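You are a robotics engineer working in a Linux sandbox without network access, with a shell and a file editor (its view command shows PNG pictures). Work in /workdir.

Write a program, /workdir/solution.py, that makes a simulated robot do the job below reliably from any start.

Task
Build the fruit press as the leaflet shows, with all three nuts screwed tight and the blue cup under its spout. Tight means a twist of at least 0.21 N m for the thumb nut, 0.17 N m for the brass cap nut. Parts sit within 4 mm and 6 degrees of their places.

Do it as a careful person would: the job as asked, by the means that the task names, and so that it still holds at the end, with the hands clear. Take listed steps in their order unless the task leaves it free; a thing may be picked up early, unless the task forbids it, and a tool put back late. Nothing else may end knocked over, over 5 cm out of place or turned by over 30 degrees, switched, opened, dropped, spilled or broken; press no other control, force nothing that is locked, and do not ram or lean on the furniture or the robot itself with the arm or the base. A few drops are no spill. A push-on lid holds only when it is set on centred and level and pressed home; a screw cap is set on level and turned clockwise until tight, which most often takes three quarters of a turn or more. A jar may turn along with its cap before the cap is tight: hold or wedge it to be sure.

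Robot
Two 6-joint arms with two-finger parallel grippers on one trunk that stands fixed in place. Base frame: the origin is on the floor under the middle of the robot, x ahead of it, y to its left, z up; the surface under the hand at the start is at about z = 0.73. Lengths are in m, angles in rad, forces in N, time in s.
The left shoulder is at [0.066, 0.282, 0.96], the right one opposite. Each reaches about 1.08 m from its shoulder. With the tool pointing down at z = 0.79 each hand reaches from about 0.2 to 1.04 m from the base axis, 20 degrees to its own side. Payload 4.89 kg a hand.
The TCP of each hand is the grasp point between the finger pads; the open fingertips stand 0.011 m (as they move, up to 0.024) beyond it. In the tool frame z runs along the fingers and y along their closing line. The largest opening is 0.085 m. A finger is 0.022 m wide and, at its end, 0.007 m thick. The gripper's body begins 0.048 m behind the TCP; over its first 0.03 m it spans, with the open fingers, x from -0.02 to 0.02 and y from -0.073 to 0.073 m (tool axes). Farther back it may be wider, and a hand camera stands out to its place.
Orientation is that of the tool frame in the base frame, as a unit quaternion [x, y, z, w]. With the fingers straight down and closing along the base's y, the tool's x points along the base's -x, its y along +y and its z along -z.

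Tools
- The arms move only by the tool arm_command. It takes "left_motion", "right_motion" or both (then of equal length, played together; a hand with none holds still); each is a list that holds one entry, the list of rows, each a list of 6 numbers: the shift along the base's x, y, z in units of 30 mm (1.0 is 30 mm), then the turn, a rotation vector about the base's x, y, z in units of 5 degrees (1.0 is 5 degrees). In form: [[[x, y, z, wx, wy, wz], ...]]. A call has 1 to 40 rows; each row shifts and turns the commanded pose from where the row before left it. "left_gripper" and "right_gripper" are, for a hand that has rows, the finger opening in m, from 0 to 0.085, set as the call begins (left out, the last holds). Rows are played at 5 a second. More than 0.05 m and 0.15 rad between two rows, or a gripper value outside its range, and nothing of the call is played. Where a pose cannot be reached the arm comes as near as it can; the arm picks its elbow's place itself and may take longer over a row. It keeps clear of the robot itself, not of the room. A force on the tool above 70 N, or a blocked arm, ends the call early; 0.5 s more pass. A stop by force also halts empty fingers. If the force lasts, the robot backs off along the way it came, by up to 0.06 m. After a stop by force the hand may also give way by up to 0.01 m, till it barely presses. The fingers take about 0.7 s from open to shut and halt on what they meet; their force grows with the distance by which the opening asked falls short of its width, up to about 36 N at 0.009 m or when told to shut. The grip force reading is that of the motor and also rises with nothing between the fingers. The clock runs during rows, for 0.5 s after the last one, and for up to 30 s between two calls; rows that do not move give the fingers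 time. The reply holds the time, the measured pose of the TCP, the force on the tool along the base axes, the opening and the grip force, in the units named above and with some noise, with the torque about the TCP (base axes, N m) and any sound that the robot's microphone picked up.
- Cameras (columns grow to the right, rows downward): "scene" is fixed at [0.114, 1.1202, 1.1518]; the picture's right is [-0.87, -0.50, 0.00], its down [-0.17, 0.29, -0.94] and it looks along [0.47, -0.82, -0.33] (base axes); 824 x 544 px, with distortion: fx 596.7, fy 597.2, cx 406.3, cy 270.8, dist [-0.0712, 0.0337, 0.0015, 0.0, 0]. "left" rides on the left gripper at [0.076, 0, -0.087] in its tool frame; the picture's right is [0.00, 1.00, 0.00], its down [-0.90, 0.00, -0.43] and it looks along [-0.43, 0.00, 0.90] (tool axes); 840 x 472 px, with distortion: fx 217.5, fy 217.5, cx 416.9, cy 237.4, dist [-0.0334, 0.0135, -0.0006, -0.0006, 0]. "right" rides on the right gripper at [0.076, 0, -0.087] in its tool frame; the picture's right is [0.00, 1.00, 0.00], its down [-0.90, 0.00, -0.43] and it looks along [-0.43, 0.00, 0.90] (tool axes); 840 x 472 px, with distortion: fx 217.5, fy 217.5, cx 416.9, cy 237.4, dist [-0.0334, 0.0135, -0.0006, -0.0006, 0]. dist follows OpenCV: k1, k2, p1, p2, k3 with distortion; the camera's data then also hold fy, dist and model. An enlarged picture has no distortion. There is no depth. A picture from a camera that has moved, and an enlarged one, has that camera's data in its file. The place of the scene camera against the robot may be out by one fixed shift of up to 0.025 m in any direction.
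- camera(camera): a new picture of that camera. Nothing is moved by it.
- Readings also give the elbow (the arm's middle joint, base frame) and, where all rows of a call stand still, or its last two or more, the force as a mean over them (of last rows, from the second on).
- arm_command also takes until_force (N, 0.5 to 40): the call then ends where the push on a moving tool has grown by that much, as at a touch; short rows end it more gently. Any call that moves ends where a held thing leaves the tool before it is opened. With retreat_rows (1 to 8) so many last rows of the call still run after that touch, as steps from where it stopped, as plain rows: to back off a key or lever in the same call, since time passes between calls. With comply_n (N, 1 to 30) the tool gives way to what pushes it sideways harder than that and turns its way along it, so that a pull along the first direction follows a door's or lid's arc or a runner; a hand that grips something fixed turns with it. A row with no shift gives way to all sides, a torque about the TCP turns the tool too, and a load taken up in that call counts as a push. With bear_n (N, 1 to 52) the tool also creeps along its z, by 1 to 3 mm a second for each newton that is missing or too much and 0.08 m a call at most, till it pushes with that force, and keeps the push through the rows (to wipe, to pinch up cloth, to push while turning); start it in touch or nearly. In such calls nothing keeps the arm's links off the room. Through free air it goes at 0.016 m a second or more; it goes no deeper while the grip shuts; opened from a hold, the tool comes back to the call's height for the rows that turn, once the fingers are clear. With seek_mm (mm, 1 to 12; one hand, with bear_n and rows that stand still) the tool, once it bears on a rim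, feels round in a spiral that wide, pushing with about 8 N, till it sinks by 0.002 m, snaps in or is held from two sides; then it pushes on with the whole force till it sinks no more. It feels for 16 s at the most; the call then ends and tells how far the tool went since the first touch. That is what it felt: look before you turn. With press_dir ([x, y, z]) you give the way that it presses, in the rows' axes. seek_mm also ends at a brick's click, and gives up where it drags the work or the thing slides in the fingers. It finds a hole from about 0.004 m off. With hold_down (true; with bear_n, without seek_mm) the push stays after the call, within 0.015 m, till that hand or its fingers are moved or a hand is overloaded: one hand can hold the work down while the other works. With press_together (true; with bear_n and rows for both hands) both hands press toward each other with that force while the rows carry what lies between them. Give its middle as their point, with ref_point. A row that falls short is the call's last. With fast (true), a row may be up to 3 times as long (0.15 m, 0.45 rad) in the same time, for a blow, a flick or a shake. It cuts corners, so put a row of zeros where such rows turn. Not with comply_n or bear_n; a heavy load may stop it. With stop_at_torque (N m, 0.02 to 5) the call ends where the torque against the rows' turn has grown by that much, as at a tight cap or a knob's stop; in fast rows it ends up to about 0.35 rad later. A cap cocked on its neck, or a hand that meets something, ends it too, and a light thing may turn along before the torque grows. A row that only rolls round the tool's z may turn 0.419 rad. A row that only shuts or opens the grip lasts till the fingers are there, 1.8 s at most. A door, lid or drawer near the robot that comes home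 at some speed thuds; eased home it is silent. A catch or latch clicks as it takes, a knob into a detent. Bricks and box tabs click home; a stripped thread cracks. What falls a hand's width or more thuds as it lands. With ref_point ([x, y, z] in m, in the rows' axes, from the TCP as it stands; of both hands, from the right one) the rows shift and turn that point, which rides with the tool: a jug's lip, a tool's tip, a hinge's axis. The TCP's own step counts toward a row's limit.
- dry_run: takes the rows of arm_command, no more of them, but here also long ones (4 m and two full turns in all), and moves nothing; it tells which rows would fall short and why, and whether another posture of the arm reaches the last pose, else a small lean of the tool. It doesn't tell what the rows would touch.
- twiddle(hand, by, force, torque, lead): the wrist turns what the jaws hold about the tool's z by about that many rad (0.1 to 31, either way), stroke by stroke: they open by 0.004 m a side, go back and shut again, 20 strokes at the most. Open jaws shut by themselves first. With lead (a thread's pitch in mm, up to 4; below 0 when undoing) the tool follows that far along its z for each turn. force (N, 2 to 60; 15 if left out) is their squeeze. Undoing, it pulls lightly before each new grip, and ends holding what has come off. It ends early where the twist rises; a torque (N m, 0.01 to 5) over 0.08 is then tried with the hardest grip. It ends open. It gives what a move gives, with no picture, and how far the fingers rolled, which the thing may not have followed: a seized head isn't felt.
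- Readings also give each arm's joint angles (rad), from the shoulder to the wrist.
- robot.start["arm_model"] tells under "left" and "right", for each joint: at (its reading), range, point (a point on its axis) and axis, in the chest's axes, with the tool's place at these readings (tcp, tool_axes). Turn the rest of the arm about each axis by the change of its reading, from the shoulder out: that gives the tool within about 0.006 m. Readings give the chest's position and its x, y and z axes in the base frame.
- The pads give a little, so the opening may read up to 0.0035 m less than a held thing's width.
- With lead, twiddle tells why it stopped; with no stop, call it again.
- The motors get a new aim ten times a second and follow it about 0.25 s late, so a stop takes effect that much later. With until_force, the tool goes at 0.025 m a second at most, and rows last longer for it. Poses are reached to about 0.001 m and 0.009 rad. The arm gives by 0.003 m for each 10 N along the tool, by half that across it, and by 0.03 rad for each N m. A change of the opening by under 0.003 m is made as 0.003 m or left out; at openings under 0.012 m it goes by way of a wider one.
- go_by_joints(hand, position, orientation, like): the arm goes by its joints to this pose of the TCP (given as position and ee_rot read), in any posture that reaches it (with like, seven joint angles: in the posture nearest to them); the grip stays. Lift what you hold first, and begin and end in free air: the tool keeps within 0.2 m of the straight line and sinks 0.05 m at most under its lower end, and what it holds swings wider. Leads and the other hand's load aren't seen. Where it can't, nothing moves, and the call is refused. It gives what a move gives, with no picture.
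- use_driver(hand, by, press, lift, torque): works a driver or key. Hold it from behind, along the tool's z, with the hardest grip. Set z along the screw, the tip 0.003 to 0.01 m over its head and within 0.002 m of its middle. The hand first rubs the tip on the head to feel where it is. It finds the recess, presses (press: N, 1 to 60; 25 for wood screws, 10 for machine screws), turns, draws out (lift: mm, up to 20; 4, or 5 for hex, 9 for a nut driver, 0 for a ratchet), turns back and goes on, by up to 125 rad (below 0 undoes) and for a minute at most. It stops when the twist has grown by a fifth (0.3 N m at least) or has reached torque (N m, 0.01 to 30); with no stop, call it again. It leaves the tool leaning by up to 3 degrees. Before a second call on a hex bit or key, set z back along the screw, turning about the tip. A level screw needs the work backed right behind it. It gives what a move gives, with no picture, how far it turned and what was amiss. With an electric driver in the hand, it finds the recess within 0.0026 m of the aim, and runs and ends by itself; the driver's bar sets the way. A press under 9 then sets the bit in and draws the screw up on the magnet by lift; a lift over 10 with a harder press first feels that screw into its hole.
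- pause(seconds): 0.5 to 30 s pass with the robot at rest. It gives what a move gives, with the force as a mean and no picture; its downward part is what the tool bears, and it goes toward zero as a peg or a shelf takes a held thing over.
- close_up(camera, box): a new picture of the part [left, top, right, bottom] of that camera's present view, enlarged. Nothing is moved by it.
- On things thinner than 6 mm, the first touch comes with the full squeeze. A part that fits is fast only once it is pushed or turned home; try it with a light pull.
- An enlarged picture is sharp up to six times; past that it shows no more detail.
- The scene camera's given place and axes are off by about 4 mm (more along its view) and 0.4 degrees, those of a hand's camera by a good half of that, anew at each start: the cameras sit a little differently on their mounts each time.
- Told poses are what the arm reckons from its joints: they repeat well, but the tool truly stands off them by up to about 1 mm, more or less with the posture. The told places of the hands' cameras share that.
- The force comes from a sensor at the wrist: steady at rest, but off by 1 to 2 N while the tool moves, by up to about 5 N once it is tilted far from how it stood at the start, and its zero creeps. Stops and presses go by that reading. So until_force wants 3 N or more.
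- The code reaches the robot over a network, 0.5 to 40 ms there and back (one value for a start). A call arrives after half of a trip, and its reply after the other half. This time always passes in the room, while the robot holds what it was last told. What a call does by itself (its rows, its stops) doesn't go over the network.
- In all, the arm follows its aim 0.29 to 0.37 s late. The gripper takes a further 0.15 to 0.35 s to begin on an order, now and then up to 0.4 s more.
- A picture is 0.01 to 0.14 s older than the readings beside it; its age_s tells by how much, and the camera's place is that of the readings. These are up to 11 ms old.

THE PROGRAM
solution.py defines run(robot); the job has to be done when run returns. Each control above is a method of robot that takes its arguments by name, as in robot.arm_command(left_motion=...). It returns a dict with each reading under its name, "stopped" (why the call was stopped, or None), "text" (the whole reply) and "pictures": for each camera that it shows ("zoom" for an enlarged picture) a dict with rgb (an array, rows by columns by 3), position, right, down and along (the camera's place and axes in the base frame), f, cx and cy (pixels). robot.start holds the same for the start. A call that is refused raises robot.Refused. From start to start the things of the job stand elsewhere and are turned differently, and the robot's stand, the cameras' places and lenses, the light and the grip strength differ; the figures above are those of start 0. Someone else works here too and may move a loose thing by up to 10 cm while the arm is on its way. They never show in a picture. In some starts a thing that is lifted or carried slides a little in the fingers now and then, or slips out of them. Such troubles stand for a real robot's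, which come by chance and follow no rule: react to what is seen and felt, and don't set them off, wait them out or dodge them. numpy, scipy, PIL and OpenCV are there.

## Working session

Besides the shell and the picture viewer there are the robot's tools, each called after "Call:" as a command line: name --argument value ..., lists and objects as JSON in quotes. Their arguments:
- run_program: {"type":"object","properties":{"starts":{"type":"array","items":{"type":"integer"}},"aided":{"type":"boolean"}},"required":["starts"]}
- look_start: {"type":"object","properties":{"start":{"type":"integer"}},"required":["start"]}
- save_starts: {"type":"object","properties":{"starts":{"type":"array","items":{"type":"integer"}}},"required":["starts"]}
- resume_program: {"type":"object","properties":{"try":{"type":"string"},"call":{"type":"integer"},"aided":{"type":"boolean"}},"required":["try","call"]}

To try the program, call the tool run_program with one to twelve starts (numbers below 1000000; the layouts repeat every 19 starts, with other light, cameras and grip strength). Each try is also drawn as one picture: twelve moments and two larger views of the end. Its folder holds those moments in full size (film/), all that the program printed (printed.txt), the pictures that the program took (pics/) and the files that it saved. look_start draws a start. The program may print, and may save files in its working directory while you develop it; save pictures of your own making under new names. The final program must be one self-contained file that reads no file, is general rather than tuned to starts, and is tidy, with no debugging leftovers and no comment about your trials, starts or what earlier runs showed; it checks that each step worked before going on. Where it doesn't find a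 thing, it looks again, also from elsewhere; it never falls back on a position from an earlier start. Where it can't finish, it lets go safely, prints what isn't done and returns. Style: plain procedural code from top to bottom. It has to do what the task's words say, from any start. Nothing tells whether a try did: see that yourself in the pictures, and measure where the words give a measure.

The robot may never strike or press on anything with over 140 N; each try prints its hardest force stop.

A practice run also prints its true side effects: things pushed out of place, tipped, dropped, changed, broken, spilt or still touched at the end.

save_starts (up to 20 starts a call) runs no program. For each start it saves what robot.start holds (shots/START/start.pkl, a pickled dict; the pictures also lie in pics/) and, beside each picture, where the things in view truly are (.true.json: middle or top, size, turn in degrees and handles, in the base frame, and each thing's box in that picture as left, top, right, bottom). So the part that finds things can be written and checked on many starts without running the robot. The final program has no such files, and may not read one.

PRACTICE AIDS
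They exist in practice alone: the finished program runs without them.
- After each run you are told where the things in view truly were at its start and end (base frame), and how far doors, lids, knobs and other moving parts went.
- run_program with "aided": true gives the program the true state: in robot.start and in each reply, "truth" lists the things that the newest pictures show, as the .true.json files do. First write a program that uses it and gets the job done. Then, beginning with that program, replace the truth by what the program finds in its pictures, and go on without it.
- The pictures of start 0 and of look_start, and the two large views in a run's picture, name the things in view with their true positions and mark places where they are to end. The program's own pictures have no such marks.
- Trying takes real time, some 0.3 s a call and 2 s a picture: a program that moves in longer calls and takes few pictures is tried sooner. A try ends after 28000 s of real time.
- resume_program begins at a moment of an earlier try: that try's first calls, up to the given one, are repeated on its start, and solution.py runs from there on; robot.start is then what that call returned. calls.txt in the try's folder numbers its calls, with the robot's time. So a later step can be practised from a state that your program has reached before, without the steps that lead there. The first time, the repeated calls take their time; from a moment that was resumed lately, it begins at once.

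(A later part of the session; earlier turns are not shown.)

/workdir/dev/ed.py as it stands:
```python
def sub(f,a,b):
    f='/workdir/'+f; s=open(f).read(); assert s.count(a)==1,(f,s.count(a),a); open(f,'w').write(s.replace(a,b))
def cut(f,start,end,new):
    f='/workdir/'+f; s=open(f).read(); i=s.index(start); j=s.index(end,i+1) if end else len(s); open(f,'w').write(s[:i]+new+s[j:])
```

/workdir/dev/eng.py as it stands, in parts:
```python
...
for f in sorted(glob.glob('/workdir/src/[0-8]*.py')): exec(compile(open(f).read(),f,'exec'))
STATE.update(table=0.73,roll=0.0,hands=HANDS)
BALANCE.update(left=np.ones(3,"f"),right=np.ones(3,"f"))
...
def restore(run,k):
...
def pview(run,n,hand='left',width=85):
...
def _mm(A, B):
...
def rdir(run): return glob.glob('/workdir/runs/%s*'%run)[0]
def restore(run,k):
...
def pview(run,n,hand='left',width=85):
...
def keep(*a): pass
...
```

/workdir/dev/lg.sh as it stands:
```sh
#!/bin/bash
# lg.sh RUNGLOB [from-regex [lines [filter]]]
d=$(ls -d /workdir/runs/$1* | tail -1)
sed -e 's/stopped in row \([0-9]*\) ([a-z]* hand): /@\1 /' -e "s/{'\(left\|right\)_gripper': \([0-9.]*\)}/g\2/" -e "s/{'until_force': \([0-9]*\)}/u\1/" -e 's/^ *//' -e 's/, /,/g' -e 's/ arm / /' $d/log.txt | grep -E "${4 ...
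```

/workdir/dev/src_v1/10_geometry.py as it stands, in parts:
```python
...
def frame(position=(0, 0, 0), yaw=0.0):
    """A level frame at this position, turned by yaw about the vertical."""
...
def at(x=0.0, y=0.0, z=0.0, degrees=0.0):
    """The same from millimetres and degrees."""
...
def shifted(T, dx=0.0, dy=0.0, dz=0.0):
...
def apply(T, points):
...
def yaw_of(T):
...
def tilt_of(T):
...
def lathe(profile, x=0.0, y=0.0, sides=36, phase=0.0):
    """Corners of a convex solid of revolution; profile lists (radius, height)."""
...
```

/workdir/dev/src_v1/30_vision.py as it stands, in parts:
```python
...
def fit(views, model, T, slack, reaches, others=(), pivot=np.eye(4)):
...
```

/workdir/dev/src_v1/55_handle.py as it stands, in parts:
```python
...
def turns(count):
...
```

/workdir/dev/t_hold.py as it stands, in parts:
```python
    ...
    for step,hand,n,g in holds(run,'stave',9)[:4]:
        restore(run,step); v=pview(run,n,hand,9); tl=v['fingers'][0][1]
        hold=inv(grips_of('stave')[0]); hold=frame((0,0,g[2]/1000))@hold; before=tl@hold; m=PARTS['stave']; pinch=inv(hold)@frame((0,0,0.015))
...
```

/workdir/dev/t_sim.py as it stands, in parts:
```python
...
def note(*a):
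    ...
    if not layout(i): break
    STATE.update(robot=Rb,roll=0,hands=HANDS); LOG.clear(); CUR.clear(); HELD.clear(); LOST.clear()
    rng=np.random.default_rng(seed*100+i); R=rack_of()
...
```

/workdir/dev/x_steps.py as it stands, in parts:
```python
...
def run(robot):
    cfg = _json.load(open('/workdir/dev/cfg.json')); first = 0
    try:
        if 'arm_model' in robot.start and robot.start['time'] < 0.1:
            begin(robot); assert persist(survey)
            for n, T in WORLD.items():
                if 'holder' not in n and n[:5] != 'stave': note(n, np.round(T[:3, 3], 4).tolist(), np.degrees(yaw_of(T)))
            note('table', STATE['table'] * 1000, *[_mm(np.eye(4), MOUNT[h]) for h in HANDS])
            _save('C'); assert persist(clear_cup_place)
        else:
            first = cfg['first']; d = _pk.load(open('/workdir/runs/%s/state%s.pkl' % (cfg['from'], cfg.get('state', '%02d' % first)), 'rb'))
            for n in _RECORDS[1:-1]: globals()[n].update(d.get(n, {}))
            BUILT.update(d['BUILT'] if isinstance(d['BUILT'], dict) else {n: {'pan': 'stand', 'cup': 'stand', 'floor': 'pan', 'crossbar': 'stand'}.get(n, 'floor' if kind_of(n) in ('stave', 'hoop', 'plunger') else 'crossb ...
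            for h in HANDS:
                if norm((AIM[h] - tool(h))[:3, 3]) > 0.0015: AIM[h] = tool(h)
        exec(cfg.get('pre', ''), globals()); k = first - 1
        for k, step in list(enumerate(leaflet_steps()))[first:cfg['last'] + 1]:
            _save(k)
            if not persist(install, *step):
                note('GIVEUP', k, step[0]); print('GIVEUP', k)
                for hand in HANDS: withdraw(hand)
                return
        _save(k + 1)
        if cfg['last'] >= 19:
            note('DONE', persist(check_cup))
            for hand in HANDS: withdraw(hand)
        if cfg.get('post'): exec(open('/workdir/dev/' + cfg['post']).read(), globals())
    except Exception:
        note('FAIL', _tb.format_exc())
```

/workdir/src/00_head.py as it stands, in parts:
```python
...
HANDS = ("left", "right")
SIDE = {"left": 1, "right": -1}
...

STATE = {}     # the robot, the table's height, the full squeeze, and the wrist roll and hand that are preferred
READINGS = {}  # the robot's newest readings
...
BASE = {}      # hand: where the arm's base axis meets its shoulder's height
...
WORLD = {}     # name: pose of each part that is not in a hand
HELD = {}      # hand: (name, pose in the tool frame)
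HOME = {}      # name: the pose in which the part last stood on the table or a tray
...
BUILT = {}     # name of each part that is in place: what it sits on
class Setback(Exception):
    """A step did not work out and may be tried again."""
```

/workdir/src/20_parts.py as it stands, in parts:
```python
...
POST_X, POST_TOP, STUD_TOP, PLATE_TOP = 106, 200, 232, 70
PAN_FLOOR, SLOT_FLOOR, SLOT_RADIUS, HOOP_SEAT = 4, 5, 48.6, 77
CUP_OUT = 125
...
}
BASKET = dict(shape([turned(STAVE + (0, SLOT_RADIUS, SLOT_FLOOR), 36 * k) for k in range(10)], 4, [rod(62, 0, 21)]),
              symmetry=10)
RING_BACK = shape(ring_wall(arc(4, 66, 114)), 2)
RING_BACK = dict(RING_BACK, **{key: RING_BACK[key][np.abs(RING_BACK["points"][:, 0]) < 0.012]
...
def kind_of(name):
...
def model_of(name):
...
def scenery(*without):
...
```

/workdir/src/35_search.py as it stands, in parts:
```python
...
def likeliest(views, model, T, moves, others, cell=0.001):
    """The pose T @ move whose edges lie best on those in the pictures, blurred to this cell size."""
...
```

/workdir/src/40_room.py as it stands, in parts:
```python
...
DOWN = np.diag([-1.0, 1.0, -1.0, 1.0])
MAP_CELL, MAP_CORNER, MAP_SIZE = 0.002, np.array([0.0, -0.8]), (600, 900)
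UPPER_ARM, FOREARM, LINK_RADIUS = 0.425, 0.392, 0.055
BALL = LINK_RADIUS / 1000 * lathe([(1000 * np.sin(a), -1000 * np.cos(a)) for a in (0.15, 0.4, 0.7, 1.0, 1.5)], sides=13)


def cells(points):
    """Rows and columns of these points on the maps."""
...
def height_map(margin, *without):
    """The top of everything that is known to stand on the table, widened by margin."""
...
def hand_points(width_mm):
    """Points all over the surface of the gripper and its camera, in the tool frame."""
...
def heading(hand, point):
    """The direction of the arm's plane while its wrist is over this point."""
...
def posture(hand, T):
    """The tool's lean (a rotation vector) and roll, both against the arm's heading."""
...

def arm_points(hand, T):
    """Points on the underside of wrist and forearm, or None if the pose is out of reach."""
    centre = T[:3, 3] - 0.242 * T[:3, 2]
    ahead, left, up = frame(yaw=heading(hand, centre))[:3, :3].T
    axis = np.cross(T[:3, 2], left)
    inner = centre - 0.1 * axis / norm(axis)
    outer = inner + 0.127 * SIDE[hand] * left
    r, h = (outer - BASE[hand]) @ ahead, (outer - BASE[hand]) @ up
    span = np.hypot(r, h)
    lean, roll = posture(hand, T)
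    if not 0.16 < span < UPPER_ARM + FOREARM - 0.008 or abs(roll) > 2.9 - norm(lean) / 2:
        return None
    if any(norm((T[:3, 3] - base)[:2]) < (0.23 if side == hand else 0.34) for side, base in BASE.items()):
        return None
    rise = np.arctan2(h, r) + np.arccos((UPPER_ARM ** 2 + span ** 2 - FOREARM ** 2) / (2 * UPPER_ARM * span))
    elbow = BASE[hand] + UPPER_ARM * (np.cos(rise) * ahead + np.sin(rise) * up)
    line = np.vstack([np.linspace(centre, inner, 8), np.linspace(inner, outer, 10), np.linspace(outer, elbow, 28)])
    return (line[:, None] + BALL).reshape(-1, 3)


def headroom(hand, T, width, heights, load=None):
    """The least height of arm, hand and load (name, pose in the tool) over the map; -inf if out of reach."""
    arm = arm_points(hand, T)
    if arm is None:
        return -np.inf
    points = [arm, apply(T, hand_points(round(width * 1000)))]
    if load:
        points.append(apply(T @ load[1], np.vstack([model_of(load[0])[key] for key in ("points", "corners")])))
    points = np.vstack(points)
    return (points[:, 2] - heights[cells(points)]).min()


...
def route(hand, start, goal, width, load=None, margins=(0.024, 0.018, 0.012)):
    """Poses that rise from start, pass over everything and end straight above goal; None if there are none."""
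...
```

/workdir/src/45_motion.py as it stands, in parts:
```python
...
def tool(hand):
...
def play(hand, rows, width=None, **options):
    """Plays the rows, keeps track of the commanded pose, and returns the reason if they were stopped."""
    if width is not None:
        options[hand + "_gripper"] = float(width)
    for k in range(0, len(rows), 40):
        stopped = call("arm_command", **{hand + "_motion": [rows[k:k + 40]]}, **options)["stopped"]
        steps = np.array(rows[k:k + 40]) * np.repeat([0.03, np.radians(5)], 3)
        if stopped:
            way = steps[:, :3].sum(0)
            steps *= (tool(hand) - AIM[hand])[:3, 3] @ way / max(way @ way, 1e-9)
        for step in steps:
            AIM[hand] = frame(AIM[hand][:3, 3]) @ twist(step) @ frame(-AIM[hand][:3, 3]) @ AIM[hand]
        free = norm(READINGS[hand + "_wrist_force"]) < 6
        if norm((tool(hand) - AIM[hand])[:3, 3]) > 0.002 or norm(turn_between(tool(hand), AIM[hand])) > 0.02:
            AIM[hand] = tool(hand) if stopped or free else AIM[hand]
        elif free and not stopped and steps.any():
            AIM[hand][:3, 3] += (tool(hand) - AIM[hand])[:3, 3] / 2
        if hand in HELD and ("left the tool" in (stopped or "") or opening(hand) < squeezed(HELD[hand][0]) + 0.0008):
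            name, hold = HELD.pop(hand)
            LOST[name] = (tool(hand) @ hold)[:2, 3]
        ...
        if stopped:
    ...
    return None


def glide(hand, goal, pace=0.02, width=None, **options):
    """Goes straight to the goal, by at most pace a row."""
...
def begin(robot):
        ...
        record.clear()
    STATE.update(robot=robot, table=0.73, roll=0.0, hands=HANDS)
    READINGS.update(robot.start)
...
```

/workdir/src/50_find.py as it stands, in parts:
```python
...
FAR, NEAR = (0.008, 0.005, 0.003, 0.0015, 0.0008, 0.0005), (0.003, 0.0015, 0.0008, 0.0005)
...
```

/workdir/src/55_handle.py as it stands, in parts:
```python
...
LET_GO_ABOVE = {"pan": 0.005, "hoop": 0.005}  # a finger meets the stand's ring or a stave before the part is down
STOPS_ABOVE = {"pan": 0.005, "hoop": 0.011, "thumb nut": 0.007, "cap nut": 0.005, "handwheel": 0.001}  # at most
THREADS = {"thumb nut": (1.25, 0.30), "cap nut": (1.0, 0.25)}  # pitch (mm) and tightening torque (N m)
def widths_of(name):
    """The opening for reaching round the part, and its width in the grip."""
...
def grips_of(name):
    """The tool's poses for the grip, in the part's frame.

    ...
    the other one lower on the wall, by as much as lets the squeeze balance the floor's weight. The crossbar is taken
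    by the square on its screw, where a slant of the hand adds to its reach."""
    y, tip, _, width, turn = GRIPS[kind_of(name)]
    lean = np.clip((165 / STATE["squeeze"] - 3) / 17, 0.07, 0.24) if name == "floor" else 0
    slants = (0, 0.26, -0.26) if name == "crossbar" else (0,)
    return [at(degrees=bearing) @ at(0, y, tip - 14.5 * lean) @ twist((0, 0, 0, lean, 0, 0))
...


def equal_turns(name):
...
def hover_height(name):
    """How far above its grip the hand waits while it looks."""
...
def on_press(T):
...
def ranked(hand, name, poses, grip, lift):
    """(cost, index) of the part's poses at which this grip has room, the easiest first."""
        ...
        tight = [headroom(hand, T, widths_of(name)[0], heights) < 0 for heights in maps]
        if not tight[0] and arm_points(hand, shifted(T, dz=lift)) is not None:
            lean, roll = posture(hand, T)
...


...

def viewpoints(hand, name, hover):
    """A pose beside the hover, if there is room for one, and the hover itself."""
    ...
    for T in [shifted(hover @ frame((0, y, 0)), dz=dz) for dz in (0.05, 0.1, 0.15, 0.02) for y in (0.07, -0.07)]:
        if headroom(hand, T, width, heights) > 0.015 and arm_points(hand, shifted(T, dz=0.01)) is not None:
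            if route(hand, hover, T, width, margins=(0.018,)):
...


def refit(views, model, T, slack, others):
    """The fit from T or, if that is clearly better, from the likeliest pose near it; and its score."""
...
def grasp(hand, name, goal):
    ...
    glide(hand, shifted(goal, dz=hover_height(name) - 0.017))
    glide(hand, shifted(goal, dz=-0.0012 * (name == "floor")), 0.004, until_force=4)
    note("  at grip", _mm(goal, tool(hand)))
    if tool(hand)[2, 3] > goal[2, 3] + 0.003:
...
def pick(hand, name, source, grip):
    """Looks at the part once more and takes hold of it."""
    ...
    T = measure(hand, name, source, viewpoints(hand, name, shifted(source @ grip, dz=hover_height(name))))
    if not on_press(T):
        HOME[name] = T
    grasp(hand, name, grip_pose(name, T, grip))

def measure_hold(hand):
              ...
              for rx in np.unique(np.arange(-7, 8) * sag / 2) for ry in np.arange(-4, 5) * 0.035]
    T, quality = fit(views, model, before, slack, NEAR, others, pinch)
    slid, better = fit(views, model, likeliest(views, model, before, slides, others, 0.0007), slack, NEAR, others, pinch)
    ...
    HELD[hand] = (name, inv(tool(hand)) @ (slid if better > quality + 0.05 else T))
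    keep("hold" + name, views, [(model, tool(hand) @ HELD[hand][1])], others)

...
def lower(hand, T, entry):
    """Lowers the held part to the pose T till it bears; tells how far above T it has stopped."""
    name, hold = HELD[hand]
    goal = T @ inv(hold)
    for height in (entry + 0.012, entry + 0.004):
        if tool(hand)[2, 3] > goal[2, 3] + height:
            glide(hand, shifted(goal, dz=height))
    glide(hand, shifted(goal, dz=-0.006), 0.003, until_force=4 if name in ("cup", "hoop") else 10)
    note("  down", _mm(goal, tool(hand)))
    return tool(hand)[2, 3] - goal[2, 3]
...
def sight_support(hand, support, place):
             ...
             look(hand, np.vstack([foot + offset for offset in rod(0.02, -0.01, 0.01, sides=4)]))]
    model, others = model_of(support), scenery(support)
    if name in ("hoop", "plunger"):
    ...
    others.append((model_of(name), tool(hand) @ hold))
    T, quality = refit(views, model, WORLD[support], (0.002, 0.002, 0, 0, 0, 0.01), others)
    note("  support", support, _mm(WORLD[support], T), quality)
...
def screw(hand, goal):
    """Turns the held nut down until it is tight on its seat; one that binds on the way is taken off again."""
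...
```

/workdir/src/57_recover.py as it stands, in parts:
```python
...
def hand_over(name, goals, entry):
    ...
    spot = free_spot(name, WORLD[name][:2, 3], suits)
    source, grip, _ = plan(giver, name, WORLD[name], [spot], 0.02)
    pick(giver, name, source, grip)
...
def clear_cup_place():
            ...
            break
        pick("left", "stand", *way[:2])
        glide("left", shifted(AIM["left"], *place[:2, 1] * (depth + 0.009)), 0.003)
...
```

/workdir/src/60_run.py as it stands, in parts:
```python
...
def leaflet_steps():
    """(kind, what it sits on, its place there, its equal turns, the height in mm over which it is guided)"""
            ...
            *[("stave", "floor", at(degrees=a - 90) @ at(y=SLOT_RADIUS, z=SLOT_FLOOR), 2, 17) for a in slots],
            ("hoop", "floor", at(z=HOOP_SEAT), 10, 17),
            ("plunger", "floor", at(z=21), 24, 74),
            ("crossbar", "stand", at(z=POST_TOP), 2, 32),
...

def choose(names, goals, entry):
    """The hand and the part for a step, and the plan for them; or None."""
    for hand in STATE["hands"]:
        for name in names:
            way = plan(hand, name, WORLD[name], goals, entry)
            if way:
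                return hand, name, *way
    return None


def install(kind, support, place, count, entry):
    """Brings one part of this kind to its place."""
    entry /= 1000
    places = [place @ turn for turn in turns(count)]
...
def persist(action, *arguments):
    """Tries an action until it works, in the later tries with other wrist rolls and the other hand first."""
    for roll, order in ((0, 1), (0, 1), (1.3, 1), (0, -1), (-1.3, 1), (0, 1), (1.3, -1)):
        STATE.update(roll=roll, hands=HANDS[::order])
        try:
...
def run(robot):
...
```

View /workdir/m.png

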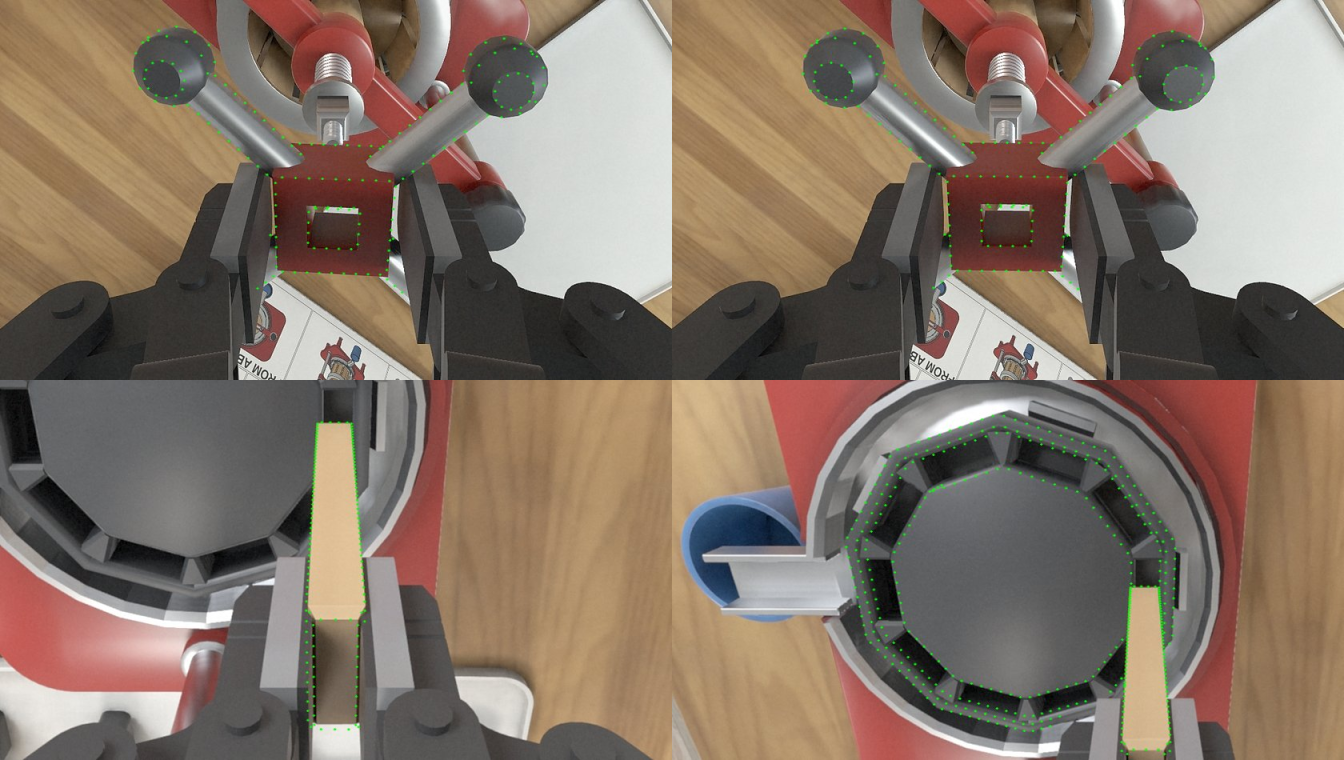

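```bash
cd /workdir; for s in 26 39; do ls runs/036_start$s/pics | grep png | tr '\n' ' ' | sed 's/_zoom.png//g' | cut -c1-600; echo; done
```

```text
000_left.png 000_right.png 000_scene.png 011 012 015 016 018 019 022 023 026 027 030 033 037 041 042 045 046 049 050 052 053 057 061 063 071 078 080 084 086 093 094 096 102 105 108 111 118 119 120 126 129 132 134 141 142 143 150 152 154 156 163 164 165 172 174 176 178 185 186 187 193 194 195 200 201 202 207 208 209 216 218 220 223 229 230 231 238 240 242 244 251 252 253 258 259 260 265 266 267 273 274 275 280 281 282 287 288 289 295 302 304 311 312 313 319 321 323 325 332 333 334 340 342 344 347 353 354 355 361 363 374 376 378 380 387 388 389 395 397 399 401 408 409 410 416 418 429 431 433 435

000_left.png 000_right.png 000_scene.png 011 012 015 016 018 019 022 023 026 027 031 033 038 042 043 046 047 050 051 053 054 058 062 064 072 079 081 085 087 094 095 096 103 105 109 111 119 120 121 127 130 133 135 142 143 144 150 151 152 157 158 159 165 166 167 172 173 174 180 181 182 188 195 197 204 205 206 212 213 214 219 220 221 226 227 228 234 235 236 241 242 243 249 257 259 265 266 267 274 276 278 280 287 288 289 295 297 300 302 308 309 310 317 319 
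```

```bash
cd /workdir/dev && cat >> eng.py <<'EOF'
def cview(run,n,hand='left',width=85):
    calls=[int(l.split()[0]) for l in open(rdir(run)+'/calls.txt') if 'close_up' in l]
    files=sorted(glob.glob(rdir(run)+'/pics/*_zoom.png'),key=lambda f:int(f.split('/')[-1].split('_')[0]))
    calls=calls[-len(files):] if run[:3] not in ('036',) and len(calls)>len(files) and 'ALL' not in globals() else calls
    return pview(run,int(files[calls.index(n)].split('/')[-1].split('_')[0]),hand,width)
EOF
sed -i 's/v=pview(run,n,hand,9)/v=cview(run,n,hand,9)/' t_hold.py; for s in 26 39; do grep -c close_up ../runs/036_start$s/calls.txt; ls ../runs/036_start$s/pics/*zoom.png | wc -l; done; python t_hold.py
```

```text
210
210
104
104
036_start26 [ 1.82 -0.15 -0.09  0.53  0.81  0.81  0.66] [0.99 0.03 0.48 0.71]
036_start27 [ 2.17  0.11 -1.26  0.38  0.81  0.8   0.69] [1.76 0.03 0.71 1.1 ]
036_start29 [ 0.72 -0.39 -0.07  0.43  0.79  0.79  0.47] [0.8  0.01 0.26 0.49]
036_start30 [ 0.64 -0.02  0.13  0.08  0.76  0.76  0.68] [0.73 0.   0.55 0.18]
036_start31 [0.67 0.19 0.37 0.01 0.85 0.83 0.69] [0.45 0.02 1.41 0.15]
036_start32 [0.57 0.21 0.87 0.24 0.8  0.78 0.68] [0.65 0.01 0.79 0.4 ]
036_start33 [ 1.54 -0.06 -1.12  0.42  0.76  0.76  0.73] [0.98 0.02 0.8  0.98]
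036_start34 [ 1.11 -0.21  1.08  0.21  0.83  0.8   0.6 ] [0.32 0.01 1.2  0.12]
036_start35 [ 0.43 -0.28 -0.96  0.32  0.74  0.74  0.53] [1.12 0.02 0.66 0.45]
036_start37 [ 1.71 -0.29 -0.82  0.19  0.79  0.79  0.52] [0.71 0.02 0.22 0.32]
036_start39 [ 1.02 -0.   -2.03 -0.26  0.82  0.81  0.75] [0.36 0.06 1.45 0.48]
036_start41 [ 0.9  -0.08 -0.67  0.08  0.82  0.82  0.74] [1.31 0.03 0.13 0.73]
[ 1.11 -0.08 -0.38  0.22  0.8   0.79  0.64] [1.08 0.18 1.22 0.63 0.07 0.07 0.1 ]
```

```bash
cd /workdir && cat > /tmp/e.py <<'EOF'
import sys; sys.path.insert(0,'/workdir/dev')
from ed import *
sub('src/40_room.py','''UPPER_ARM, FOREARM, LINK_RADIUS = 0.425, 0.392, 0.055
BALL = LINK_RADIUS / 1000 * lathe([(1000 * np.sin(a), -1000 * np.cos(a)) for a in (0.15, 0.4, 0.7, 1.0, 1.5)], sides=13)
''','''UPPER_ARM, FOREARM, WRIST_RADIUS, FOREARM_RADIUS = 0.425, 0.392, 0.058, 0.082
BALL = lathe([(np.sin(a), -np.cos(a)) for a in (0.15, 0.4, 0.65, 0.9, 1.15, 1.5)], sides=17)
''')
sub('src/40_room.py','''def arm_points(hand, T):
    """Points on the underside of wrist and forearm, or None if the pose is out of reach."""''','''def arm_points(hand, T, spare=0.003):
    """Points on the underside of wrist and forearm, or None if the pose is not within reach with this to spare."""''')
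sub('src/40_room.py','UPPER_ARM + FOREARM - 0.008 or','UPPER_ARM + FOREARM - spare or')
cut('src/40_room.py','    line = np.vstack([np.linspace(centre, inner, 8)','def headroom','''    wrist = np.vstack([np.linspace(centre, inner, 8), np.linspace(inner, outer, 10)])[:, None]
    forearm = np.linspace(outer, elbow, 28)[:, None]
    return np.vstack([wrist + BALL * (WRIST_RADIUS + STATE["wary"]),
                      forearm + BALL * (FOREARM_RADIUS + STATE["wary"])]).reshape(-1, 3)


''')
sub('src/45_motion.py','STATE.update(robot=robot, table=0.73, roll=0.0, hands=HANDS)','STATE.update(robot=robot, table=0.73, wary=0.0)')
sub('src/00_head.py',"STATE = {}     # the robot, the table's height, the full squeeze, and the wrist roll and hand that are preferred","STATE = {}     # the robot, the table's height, the full squeeze, extra room for the arms, the planner's leanings")
sub('src/45_motion.py','''        if stopped:
            return stopped
''','''        if "blocked" in (stopped or ""):
            STATE["wary"] = min(STATE["wary"] + 0.01, 0.02)
        if stopped:
            return stopped
''')
cut('src/55_handle.py','        if not tight[0] and arm_points','def viewpoints(','''        if not tight[0] and arm_points(hand, shifted(T, dz=lift), 0.01) is not None:
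            lean, roll = posture(hand, T)
            stretched = arm_points(hand, shifted(T, dz=lift), 0.03) is None
            cost = abs(roll - STATE["roll"]) + 12 * norm(lean) + 3 * tight[1] + 1.5 * tight[2] + 4 * stretched
            options.append((cost, k))
    return sorted(options)


def plan(hand, name, start, goals, entry):
    """The easiest way for this hand from start to one of the goals: (cost, pose, grip, the goal's index) or None."""
    sources = [start @ turn for turn in equal_turns(name)]
    ways = []
    for grip in grips_of(name):
        places = ranked(hand, name, goals, grip, entry + 0.025)
        picks = ranked(hand, name, sources, grip, hover_height(name)) if places else []
        ways += [(a + b, sources[i], grip, j) for a, i in picks[:2] for b, j in places[:2]]
    for cost, source, grip, j in sorted(ways, key=lambda way: way[0]):
        if route(hand, shifted(source @ grip, dz=0.03), shifted(goals[j] @ grip, dz=entry + 0.025),
                 widths_of(name)[1], (name, inv(grip)), margins=(0.018,)):
            return cost, source, grip, j
    return None


''')
sub('src/55_handle.py','arm_points(hand, shifted(T, dz=0.01)) is not None','arm_points(hand, T, 0.012) is not None')
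sub('src/55_handle.py','''    glide(hand, shifted(goal, dz=-0.0012 * (name == "floor")), 0.004, until_force=4)
''','''    deeper, pace = (0.001, 0.0012) if name == "floor" else (0.0, 0.004)
    glide(hand, shifted(goal, dz=-deeper), pace, until_force=4)
''')
sub('src/55_handle.py','''    if not on_press(T):
        HOME[name] = T
''','''    if not ranked(hand, name, [T], grip, 0.02):
        raise Setback(f"the {kind_of(name)} needs another grip")
    if not on_press(T) and tilt_of(T) < 0.1:
        HOME[name] = T
''')
cut('src/55_handle.py','    T, quality = fit(views, model, before, slack, NEAR, others, pinch)','    keep("hold"','''    fits = [fit(views, model, before, np.minimum(slack, [0.0005] * 3 + [0.005] * 3), NEAR[1:], others, pinch),
            fit(views, model, before, slack, NEAR, others, pinch),
            fit(views, model, likeliest(views, model, before, slides, others, 0.0007), slack, NEAR, others, pinch)]
    T = fits[np.argmax([quality - doubt for (_, quality), doubt in zip(fits, (0, 0.04, 0.08))])][0]
    note("  hold", _mm(before, T), *[q for _, q in fits])
    HELD[hand] = (name, inv(tool(hand)) @ T)
''')
sub('src/55_handle.py','''    """Lowers the held part to the pose T till it bears; tells how far above T it has stopped."""
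    name, hold = HELD[hand]
    goal = T @ inv(hold)
    for height in (entry + 0.012, entry + 0.004):
        if tool(hand)[2, 3] > goal[2, 3] + height:
            glide(hand, shifted(goal, dz=height))
''','''    """Lowers the held part to the pose T till it bears; tells how far above T it has stopped."""
    name, hold = HELD[hand]
    goal = T @ inv(hold)
    mouth = WORLD["hoop"] if name == "plunger" and on_press(T) else T
    for height in (entry + 0.012, entry + 0.004):
        if tool(hand)[2, 3] > goal[2, 3] + height:
            glide(hand, shifted(goal, *(mouth - T)[:2, 3], height))
''')
cut('src/55_handle.py','    model, others = model_of(support), scenery(support)','    T, quality = refit(views, model, WORLD[support]','''    model, others = model_of(support), scenery(support) + [(model_of(name), tool(hand) @ hold)]
''')
cut('src/20_parts.py','BASKET = ','RING_BACK = shape','')
sub('src/20_parts.py','PAN_FLOOR, SLOT_FLOOR, SLOT_RADIUS, HOOP_SEAT = 4, 5, 48.6, 77','PAN_FLOOR, SLOT_FLOOR, SLOT_RADIUS, FLOOR_TOP, HOOP_SEAT = 4, 5, 48.6, 21, 77')
sub('src/60_run.py','''            ("hoop", "floor", at(z=HOOP_SEAT), 10, 17),
            ("plunger", "floor", at(z=21), 24, 74),''','''            ("hoop", "stand", at(z=PLATE_TOP + PAN_FLOOR + HOOP_SEAT), 10, 17),
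            ("plunger", "stand", at(z=PLATE_TOP + PAN_FLOOR + FLOOR_TOP), 24, 76),''')
sub('src/55_handle.py','STOPS_ABOVE = {"pan": 0.005, "hoop": 0.011, "thumb nut": 0.007, "cap nut": 0.005, "handwheel": 0.001}  # at most','STOPS_ABOVE = {"pan": 0.005, "stave": 0.004, "hoop": 0.011, "thumb nut": 0.007, "handwheel": 0.001, "cap nut": 0.005}')
cut('src/60_run.py','def choose(','def install(','''def choose(names, goals, entry):
    """The easiest way to bring one of these parts to a goal: (hand, part, pose, grip, the goal's index) or None."""
    ways = []
    for hand in HANDS:
        for name in names:
            way = plan(hand, name, WORLD[name], goals, entry)
            if way:
                ways.append((way[0] - SIDE[hand] * STATE["leftward"], hand, name, *way[1:]))
                break
    return min(ways, key=lambda way: way[0])[1:] if ways else None


''')
sub('src/60_run.py','''    for roll, order in ((0, 1), (0, 1), (1.3, 1), (0, -1), (-1.3, 1), (0, 1), (1.3, -1)):
        STATE.update(roll=roll, hands=HANDS[::order])''','''    for roll, leftward in ((0, 2), (0, 2), (1.3, 2), (0, -20), (-1.3, 20), (0, 2), (1.3, -20), (0, 2)):
        STATE.update(roll=roll, leftward=leftward)''')
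sub('src/57_recover.py','source, grip, _ = plan(giver','_, source, grip, _ = plan(giver')
sub('src/57_recover.py','pick("left", "stand", *way[:2])','pick("left", "stand", *way[1:3])')
sub('dev/eng.py','roll=0.0,hands=HANDS','roll=0.0,leftward=2,wary=0.0')
sub('dev/t_sim.py','roll=0,hands=HANDS','roll=0,leftward=2,wary=0.0')
sub('dev/x_steps.py',"STATE.update(d['STATE'], robot=robot, roll=0.0, hands=HANDS)","STATE.update(dict(wary=0.0, leftward=2), **d['STATE'], robot=robot)")
EOF
python /tmp/e.py; cd dev; cat > t_a.py <<'EOF'
from eng import *
restore('036_start39',6)
kind,support,place,count,entry=leaflet_steps()[6]; name='stave 7'
print(np.degrees(yaw_of(inv(WORLD['stand'])@WORLD['floor']))%36, apply(inv(WORLD['stand']),WORLD['floor'][:3,3]))
for t in turns(2):
  for grip in grips_of(name)[:1]:
    T=WORLD[support]@place@t@grip
    for m in (0.0,0.002,0.005):
        h=height_map(m,name,*BUILT); P=apply(T,hand_points(22)); d=P[:,2]-h[cells(P)]; i=d.argmin()
        print(m,round(d[i],4),(hand_points(22)[i]*1000).round(),(apply(inv(WORLD['stand']),P[i])*1000).round(),round(headroom('left',T,0.022,h),4))
EOF
python t_a.py; (timeout 500 python t_sim.py 0 2 0 1 2 3 4 5 6 7 8 9 > /tmp/a.txt 2>&1 &  timeout 500 python t_sim.py 0 2 10 11 12 13 14 15 16 17 18 > /tmp/b.txt 2>&1; wait); cat /tmp/a.txt /tmp/b.txt | sed 's/  */ /g' | cut -c1-200
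```

```text
32.39821295538318 [-0.00083388 -0.00111955  0.074     ]
0.0 0.0006 [-19.  48. -31.] [ 97.   4. 201.] 0.0006
0.002 -0.0172 [-19.  58. -46.] [107.   7. 215.] -0.0172
0.005 -0.0219 [-19.  53. -41.] [102.   6. 210.] -0.0219
0.0 0.0006 [ 19. -48. -31.] [ 97.   4. 201.] 0.0006
0.002 -0.0172 [ 19. -58. -46.] [107.   7. 215.] -0.0172
0.005 -0.0219 [ 19. -53. -41.] [102.   6. 210.] -0.0219
0.0 cup:l pan:l flo:l llllllllll hoo:l plu:l cro:l thu:l thu:l han:r cap:l cup True rows 1769 16s
0.1 cup:l pan:l flo:l llllllllll hoo:l plu:l cro:l thu:l thu:r han:r cap:l cup True rows 1780 15s
1.0 cup:l pan:l flo:l llllllllll hoo:l plu:l cro:l thu:l thu:r OFFTABLE(relay) han:l (relay) cap:l cup True rows 2063 28s
1.1 cup:l pan:l flo:l llllllllll hoo:l plu:l cro:l thu:l thu:r (relay) han:l (relay) cap:l cup True rows 1991 29s
2.0 cup:l pan:l flo:l llllllllll hoo:l plu:l cro:l thu:l !neither hand can bring the thumb nut to its place!GIVEUP rows 1416 19s
2.1 cup:l pan:l flo:l llllllllll hoo:l plu:l cro:l thu:l thu:l (relay) han:l cap:l cup True rows 1825 20s
3.0 cup:l pan:l flo:l llllllllll hoo:l plu:l cro:l thu:l thu:l han:r cap:l cup True rows 1723 16s
3.1 cup:l pan:l flo:l llllllllll hoo:l plu:l cro:l thu:l thu:l han:r cap:l cup True rows 1717 16s
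4.0 cup:l pan:l flo:l llllllllll hoo:l plu:l cro:l thu:l thu:l han:r cap:l cup True rows 1809 17s
4.1 cup:l pan:l flo:l llllllllll hoo:l plu:l cro:l thu:l thu:l han:r cap:l cup True rows 1796 17s
5.0 cup:l pan:l flo:l llllllllll hoo:l plu:l cro:l thu:l thu:l (relay)OFFTABLE(relay) han:l cap:l cup True rows 1971 30s
5.1 cup:l pan:l flo:l llllllllll hoo:l plu:l cro:l thu:l thu:l (relay)OFFTABLE(relay) han:l cap:l cup True rows 1962 27s
6.0 cup:l pan:l flo:l llllllllll hoo:l plu:l cro:l thu:l thu:r (relay) han:l (relay)(relay)(relay) cap:l cup True rows 2003 30s
6.1 cup:l pan:l flo:l llllllllll hoo:l plu:l cro:l thu:l thu:l (relay) han:l cap:l cup True rows 1886 34s
7.0 cup:l pan:l flo:l llllllllll hoo:l plu:l cro:l thu:l thu:l han:r cap:r cup True rows 1716 18s
7.1 cup:l pan:l flo:l llllllllll hoo:l plu:l cro:l thu:l thu:l han:r cap:l cup True rows 1724 19s
8.0 cup:l pan:l flo:l llllllllll hoo:l plu:l cro:l thu:l thu:l han:r cap:l cup True rows 1727 18s
8.1 cup:l pan:l flo:l llllllllll hoo:l plu:l cro:l thu:l thu:l han:r cap:l cup True rows 1726 16s
9.0 cup:l pan:l flo:l llllllllll hoo:l plu:l cro:l thu:l thu:l (relay) han:l cap:l cup True rows 1867 16s
9.1 cup:l pan:l flo:l llllllllll hoo:l plu:l cro:l thu:l thu:l (relay) han:l cap:l cup True rows 1869 18s
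10.0 cup:l pan:l flo:l llllllllll hoo:l plu:l cro:l thu:l thu:r han:r cap:l cup True rows 1740 17s
10.1 cup:l pan:l flo:l llllllllll hoo:l plu:l cro:l thu:l thu:l han:r cap:l cup True rows 1744 16s
11.0 (relay) cup:r pan:l flo:l llllllllll hoo:l plu:l cro:l thu:l thu:l han:r cap:l cup True rows 1876 18s
11.1 (relay) cup:r pan:l flo:l llllllllll hoo:l plu:l cro:l thu:l thu:l han:r cap:r cup True rows 1872 20s
12.0 cup:l pan:l flo:l llllllllll hoo:l plu:l cro:l thu:l thu:l han:r cap:l cup True rows 1812 16s
12.1 cup:l pan:l flo:l llllllllll hoo:l plu:l cro:l thu:l thu:l han:r cap:l cup True rows 1820 17s
13.0 cup:l pan:l flo:l llllllllll hoo:l plu:l cro:l thu:l thu:l han:l cap:l cup True rows 1714 21s
13.1 cup:l pan:l flo:l llllllllll hoo:l plu:l cro:l thu:l thu:l han:l cap:l cup True rows 1714 20s
14.0 cup:l pan:l flo:l llllllllll hoo:l plu:l cro:l thu:l thu:l han:r cap:l cup True rows 1780 15s
14.1 cup:l pan:l flo:l llllllllll hoo:l plu:l cro:l thu:l thu:l han:r cap:l cup True rows 1786 18s
15.0 cup:l pan:l flo:l llllllllll hoo:l plu:l cro:l thu:l thu:l han:r cap:l cup True rows 1809 16s
15.1 cup:l pan:l flo:l llllllllll hoo:l plu:l cro:l thu:l thu:l han:r cap:l cup True rows 1816 17s
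16.0 (relay) cup:r pan:l flo:l llllllllll hoo:l plu:l cro:l thu:l thu:l han:r cap:r cup True rows 1937 19s
16.1 (relay) cup:r pan:l flo:l llllllllll hoo:l plu:l cro:l thu:l thu:l han:r cap:l cup True rows 1938 18s
17.0 cup:l pan:l flo:l llllllllll hoo:l plu:l cro:l thu:l thu:l han:r cap:r cup True rows 1799 12s
17.1 cup:l pan:l flo:l llllllllll hoo:l plu:l cro:l thu:l thu:l han:r cap:l cup True rows 1802 16s
18.0 cup:l pan:l flo:l lllllllllr hoo:l plu:l cro:l thu:l thu:l han:r cap:l cup True rows 1783 16s
18.1 cup:l pan:l flo:l lllllllllr hoo:l plu:l cro:l thu:l thu:l han:r cap:r cup True rows 1767 19s
```

```bash
cd /workdir/dev && cat > t_arm.py <<'EOF'
from eng import *
import re,os
import collections
free=[];hit=[]
for run in sorted(glob.glob('/workdir/runs/036_*')+glob.glob('/workdir/runs/027_*')):
    run=os.path.basename(run); step=None
    for l in open(rdir(run)+'/log.txt').read().split('\n'):
        if l.startswith('STEP'): step=int(l.split()[1]); restore(run,step)
        m=re.match(r' *#(\d+) \d+s arm (.) .*?(\[[^\]]*\]) F',l)
        if not m or step is None or step in (2,15): continue
        hand={'l':'left','r':'right'}[m.group(2)]; p=np.array(eval(m.group(3)))
        centre=p+(0,0,0.242); ahead,left,up=frame(yaw=heading(hand,centre))[:3,:3].T
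        inner=centre-0.1*ahead; outer=inner+0.127*left*SIDE[hand]
        r,h=(outer-BASE[hand])@ahead,(outer-BASE[hand])@up; span=np.hypot(r,h)
        if span>0.816: continue
        rise_=np.arctan2(h,r)+np.arccos((UPPER_ARM**2+span**2-FOREARM**2)/(2*UPPER_ARM*span)); elbow=BASE[hand]+UPPER_ARM*(np.cos(rise_)*ahead+np.sin(rise_)*up)
        u=(elbow-outer)/norm(elbow-outer); w=np.cross(left,u); w*=np.sign(w[2]); S=WORLD['stand']
        pts=[(-.106,0,.232),(.106,0,.232)]+[(0,0,.3)]*(step>15)
        for q in pts:
            d=apply(S,q)-outer; c=np.array([d@u,d@left*SIDE[hand],d@w])*1000
            dist=norm(c[1:]) if c[0]>0 else norm(c)
            def seg(a,b):
                P=apply(S,q); t=np.clip((P-a)@(b-a)/((b-a)@(b-a)),0,1); return norm(P-a-t*(b-a))*1000
            (hit if 'blocked' in l else free).append((dist,*c,min(seg(centre,inner),seg(inner,outer)),run[9:],m.group(1)))
seen=set()
for r in sorted(free)[:200]:
    k=(r[5],*np.round(np.array(r[1:4])/15))
    if k not in seen and r[0]<92: seen.add(k); print('free d %.0f u %.0f out %.0f w %.0f'%r[:4],r[5:])
print('wrist',[(round(r[4]),*np.round(r[1:4]).astype(int).tolist()) for r in sorted(free,key=lambda r:r[4])[:12:2]])
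EOF
python t_arm.py; V=1 python t_sim.py 15 1 2 | uniq | cut -c1-200
```

```text
free d 54 u 108 out -0 w -54 ('29', '471')
free d 58 u 94 out 26 w -52 ('41', '494')
free d 59 u 94 out 26 w -53 ('41', '493')
free d 68 u 45 out 60 w -32 ('37', '468')
free d 69 u 35 out 57 w -38 ('37', '463')
free d 69 u 57 out 59 w -36 ('26', '570')
free d 70 u 48 out 57 w -41 ('26', '579')
free d 71 u 76 out 24 w -67 ('41', '487')
free d 71 u -37 out -16 w -59 ('30', '85')
free d 71 u -41 out 42 w -41 ('26', '580')
free d 72 u 93 out -0 w -72 ('29', '473')
free d 72 u 77 out 24 w -68 ('41', '480')
free d 73 u 106 out 13 w -72 ('32', '402')
free d 73 u 6 out 3 w -73 ('37', '464')
free d 74 u -29 out -22 w -64 ('35', '60')
free d 74 u -41 out -16 w -60 ('30', '84')
free d 75 u 28 out 35 w -67 ('24', '525')
free d 77 u -24 out 64 w -36 ('41', '494')
free d 78 u -32 out -23 w -67 ('35', '58')
free d 78 u 67 out 72 w -30 ('32', '459')
free d 78 u -25 out 64 w -38 ('41', '486')
free d 79 u 118 out 9 w -78 ('33', '530')
free d 79 u 61 out 74 w -26 ('27', '664')
free d 80 u -51 out 53 w -32 ('37', '471')
free d 82 u 56 out 72 w -40 ('32', '458')
free d 82 u 50 out 74 w -36 ('27', '663')
free d 83 u 33 out 6 w -83 ('26', '573')
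free d 84 u -36 out -22 w -73 ('35', '57')
free d 85 u 96 out 16 w -84 ('32', '400')
free d 86 u 22 out 42 w -75 ('35', '465')
free d 86 u 42 out 74 w -44 ('27', '666')
free d 86 u 48 out 72 w -48 ('32', '461')
free d 87 u 21 out 35 w -79 ('24', '524')
free d 87 u 19 out 21 w -84 ('32', '454')
free d 87 u 109 out 9 w -87 ('33', '529')
free d 88 u 6 out 62 w -63 ('33', '530')
free d 88 u 249 out 37 w -80 ('41', '455')
free d 91 u 24 out 26 w -88 ('27', '659')
wrist [(69, -37, -16, -59), (70, -29, -22, -64), (72, -41, 42, -41), (73, 6, 3, -73), (74, 7, 4, -74), (77, 35, 57, -38)]
HO thumb nut 0 [('handwheel', array([-85., 131.])), ('cap nut', array([ 42., 132.])), ('thumb nut 0', array([-90.,   1.]))]
2.0  cro:l  thu:l !neither hand can bring the thumb nut to its place!GIVEUP rows 179 8s
```

```bash
cd /workdir; W=190 bash dev/lg.sh 036_start41 'STEP 18' 32 '#|STEP|SETB|==' ; W=190 bash dev/lg.sh 036_start29 '#468' 7; grep -o "hardest press[^N]*N" runs/036_*/log.txt | sort | uniq -c
```

```text
STEP 18 after call 472 real 1757
== handwheel left call 472 rolls -0.09 -0.74
#473 1110s l n=17  [0.5766,-0.034,0.8457] F [-0.9,-0.1,-0.5] w 0.0439 0.0 
#474 1112s l n=2 g0.046 [0.5766,-0.034,0.8457] F [-1.1,-0.1,-0.7] w 0.0472 0.0 
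#476 1114s l n=8  [0.5308,-0.0874,0.7959] F [-0.8,0.5,-0.6] w 0.0468 0.1 
#478 1116s l n=2  [0.5307,-0.0873,0.7788] F [-1.1,-0.2,-0.5] w 0.0468 0.1 
#479 1118s l n=7 u4 [0.5307,-0.0894,0.7654] F [-0.8,0.3,-0.7] w 0.0468 0.1 
#480 1119s l n=3  [0.5303,-0.0864,0.7921] F [-0.8,0.5,-1.1] w 0.0472 0.0 
SETBACK the fingers did not get round the handwheel call 480
== handwheel left call 480 rolls -0.08 -0.74
#481 1122s l n=7  [0.5762,-0.0341,0.8461] F [-0.9,0.0,-0.8] w 0.0472 0.0 
#483 1124s l n=8  [0.5304,-0.0877,0.7962] F [-0.7,0.5,-0.8] w 0.0468 0.0 
#485 1126s l n=2  [0.5293,-0.0879,0.7786] F [-1.2,-0.1,-0.8] w 0.0468 0.1 
#486 1128s l n=7 u4 [0.5306,-0.0896,0.7656] F [-0.7,0.0,-0.8] w 0.0468 0.1 
#487 1129s l n=3  [0.5296,-0.0857,0.792] F [-1.2,-0.2,-0.7] w 0.0472 0.2 
SETBACK the fingers did not get round the handwheel call 487
== handwheel left call 487 rolls 1.49 0.83
#488 1133s l n=18  [0.583,-0.1343,0.8465] F [-1.3,0.2,-1.1] w 0.0472 0.0 
#490 1136s l n=8  [0.5302,-0.0881,0.796] F [-0.6,0.0,-0.4] w 0.0468 0.1 
#492 1137s l n=2  [0.5303,-0.0883,0.779] F [-1.2,-0.4,-0.5] w 0.0468 0.1 
#493 1139s l n=7 u4 [0.5306,-0.0903,0.7643] F [-0.8,0.1,-0.8] w 0.0472 0.0 
#494 1141s l n=2 g0.0 [0.5301,-0.0895,0.7636] F [-0.4,-2.2,2.9] w 0.0341 24.9 
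#495 1143s l n=5  [0.5306,-0.0882,0.7912] F [-0.7,-0.1,-1.9] w 0.0341 24.4 
#496 1147s l n=18  [0.454,0.1529,1.0844] F [-1.2,0.1,-1.9] w 0.0341 24.7 
#500 1149s l n=2  [0.4558,0.1541,1.0716] F [-1.0,0.5,-1.5] w 0.0341 24.6 
#501 1150s l n=2  [0.4559,0.154,1.0632] F [-1.0,0.2,-1.8] w 0.0341 24.8 
#502 1153s l n=15 u10 [0.4561,0.1539,1.0319] F [-1.0,-0.1,-4.6] w 0.0341 24.8 @14 TOUCH
#503 1155s l n=2 g0.046 [0.4561,0.1541,1.0335] F [-0.8,0.3,-1.2] w 0.0464 0.1 
#504 1156s l n=5  [0.4561,0.1539,1.0679] F [-1.0,-0.3,-1.4] w 0.0464 0.0 
#506 1159s l n=7  [0.4206,0.2143,1.1178] F [-0.5,0.1,-0.7] w 0.0464 0.1 
STEP 19 after call 507 real 1837
== cap nut left call 507 rolls 0.05 0.05
#508 1161s l n=2 g0.039 [0.4206,0.2143,1.1177] F [-0.3,0.1,-0.6] w 0.0396 0.0 
#468 1100s l n=7  [0.585,-0.0806,0.7958] F [0.1,0.4,0.2] w 0.0461 0.0 
measured handwheel [0.2 1.0 -0.5 | -0.3 -0.1 0.1] 0.62 z 4.51
levelled [0.2 1.0 -0.5 | 0.0 0.0 0.1] 0.62
#470 1102s l n=2  [0.5857,-0.0796,0.7782] F [-0.3,0.5,0.0] w 0.0461 0.0 
#471 1104s l n=7 u4 [0.586,-0.0801,0.7609] F [0.1,0.5,0.1] w 0.0461 0.0 
at grip [0.3 -0.2 0.2 | 0.1 -0.0 -0.2]
#472 1105s l n=2 g0.0 [0.5861,-0.08,0.761] F [0.6,0.6,0.3] w 0.0336 32.0 
#473 1107s l n=5  [0.5858,-0.0801,0.7911] F [0.2,0.5,-1.2] w 0.0336 32.2 
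      3 runs/036_start26/log.txt:hardest press of base, trunk or arm so far: 79 N
      9 runs/036_start32/log.txt:hardest press of base, trunk or arm so far: 73 N
      3 runs/036_start37/log.txt:hardest press of base, trunk or arm so far: 80 N
```

```bash
cd /workdir && cat > /tmp/e.py <<'EOF'
import sys; sys.path.insert(0,'/workdir/dev')
from ed import *
sub('src/40_room.py','UPPER_ARM, FOREARM, WRIST_RADIUS, FOREARM_RADIUS = 0.425, 0.392, 0.058, 0.082','UPPER_ARM, FOREARM, LINK_RADIUS = 0.425, 0.392, 0.064')
cut('src/40_room.py','    wrist = np.vstack([np.linspace(centre, inner, 8)','def headroom','''    line = np.vstack([np.linspace(centre, inner, 8), np.linspace(inner, outer, 10)]
                     + [np.linspace(outer, elbow, 28) + out * SIDE[hand] * left for out in (-0.01, 0.02)])
    return (line[:, None] + BALL * (LINK_RADIUS + STATE["wary"])).reshape(-1, 3)


''')
sub('src/55_handle.py','slants = (0, 0.26, -0.26) if name == "crossbar" else (0,)','slants = {"crossbar": (0, 0.26, -0.26), "stave": (0, 0.2, -0.2)}.get(kind_of(name), (0,))')
sub('src/55_handle.py','''    by the square on its screw, where a slant of the hand adds to its reach."""''','''    by the square on its screw. On flat faces the hand may slant, to add to its reach or to keep off a post."""''')
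EOF
python /tmp/e.py; cd dev; cat > t_a.py <<'EOF'
from eng import *
restore('036_start39',6)
kind,support,place,count,entry=leaflet_steps()[6]
c=choose(['stave 7'],[WORLD[support]@place@t for t in turns(2)],0.017); print(c[0],np.degrees(tilt_of(c[3]@DOWN)))
EOF
python t_a.py; (timeout 560 python t_sim.py 15 5 0 1 2 3 4 5 6 7 8 9 > /tmp/a.txt 2>&1 &  timeout 560 python t_sim.py 15 5 10 11 12 13 14 15 16 17 18 > /tmp/b.txt 2>&1; wait); cat /tmp/a.txt /tmp/b.txt | wc -l;  cat /tmp/a.txt /tmp/b.txt | grep -E '!|x|relay|False|Error' | sed 's/  */ /g'| cut -c1-200
```

```text
left 11.459155902616466
95
1.0 cro:l thu:l thu:r OFFTABLE(relay) han:l (relay) cap:l cup True rows 780 18s
1.1 cro:l thu:l thu:r (relay) han:l (relay) cap:l cup True rows 708 16s
1.2 cro:l thu:l thu:l (relay) han:l (relay) cap:l cup True rows 711 14s
1.3 cro:l thu:l thu:r OFFTABLE(relay) han:l (relay) cap:l cup True rows 779 13s
1.4 cro:l thu:l thu:r OFFTABLE(relay) han:l (relay) cap:l cup True rows 772 12s
2.0 cro:l thu:l !neither hand can bring the thumb nut to its place!GIVEUP rows 179 7s
2.1 cro:l thu:l thu:l (relay) han:l cap:l cup True rows 604 6s
2.2 cro:l thu:l thu:l (relay) han:l cap:l cup True rows 598 6s
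2.3 cro:l thu:l thu:l (relay) han:l cap:l cup True rows 605 6s
2.4 cro:l thu:l thu:l (relay) han:l cap:l cup True rows 597 6s
5.0 cro:l thu:l thu:l (relay)(relay)(relay)(relay)(relay)(relay)OFFTABLE(relay) han:l cap:l cup True rows 666 12s
5.1 cro:l thu:l thu:l (relay)OFFTABLE(relay) han:l cap:l cup True rows 655 10s
5.2 cro:l thu:l thu:l (relay)(relay)(relay) han:l cap:l cup True rows 583 12s
5.3 cro:l thu:l thu:l (relay)(relay)(relay)(relay)(relay)(relay)(relay)(relay)OFFTABLE(relay) han:l cap:l cup True rows 672 13s
5.4 cro:l thu:l thu:l (relay)OFFTABLE(relay) han:l cap:l cup True rows 662 11s
6.0 cro:l thu:l thu:r (relay) han:l (relay)(relay)(relay) cap:l cup True rows 696 13s
6.1 cro:l thu:l thu:l (relay) han:l cap:l cup True rows 581 11s
6.2 cro:l thu:l thu:r (relay) han:l cap:l cup True rows 569 10s
6.3 cro:l thu:l thu:l (relay) han:l (relay) cap:l cup True rows 715 12s
6.4 cro:l thu:l thu:r (relay) han:l cap:l cup True rows 569 10s
9.0 cro:l thu:l thu:l (relay) han:l cap:l cup True rows 575 6s
9.1 cro:l thu:l thu:l (relay) han:l cap:l cup True rows 577 5s
9.2 cro:l thu:l thu:l (relay) han:l cap:l cup True rows 578 5s
9.3 cro:l thu:l thu:l (relay) han:l cap:l cup True rows 579 5s
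9.4 cro:l thu:l thu:l (relay) han:l cap:l cup True rows 569 6s
```

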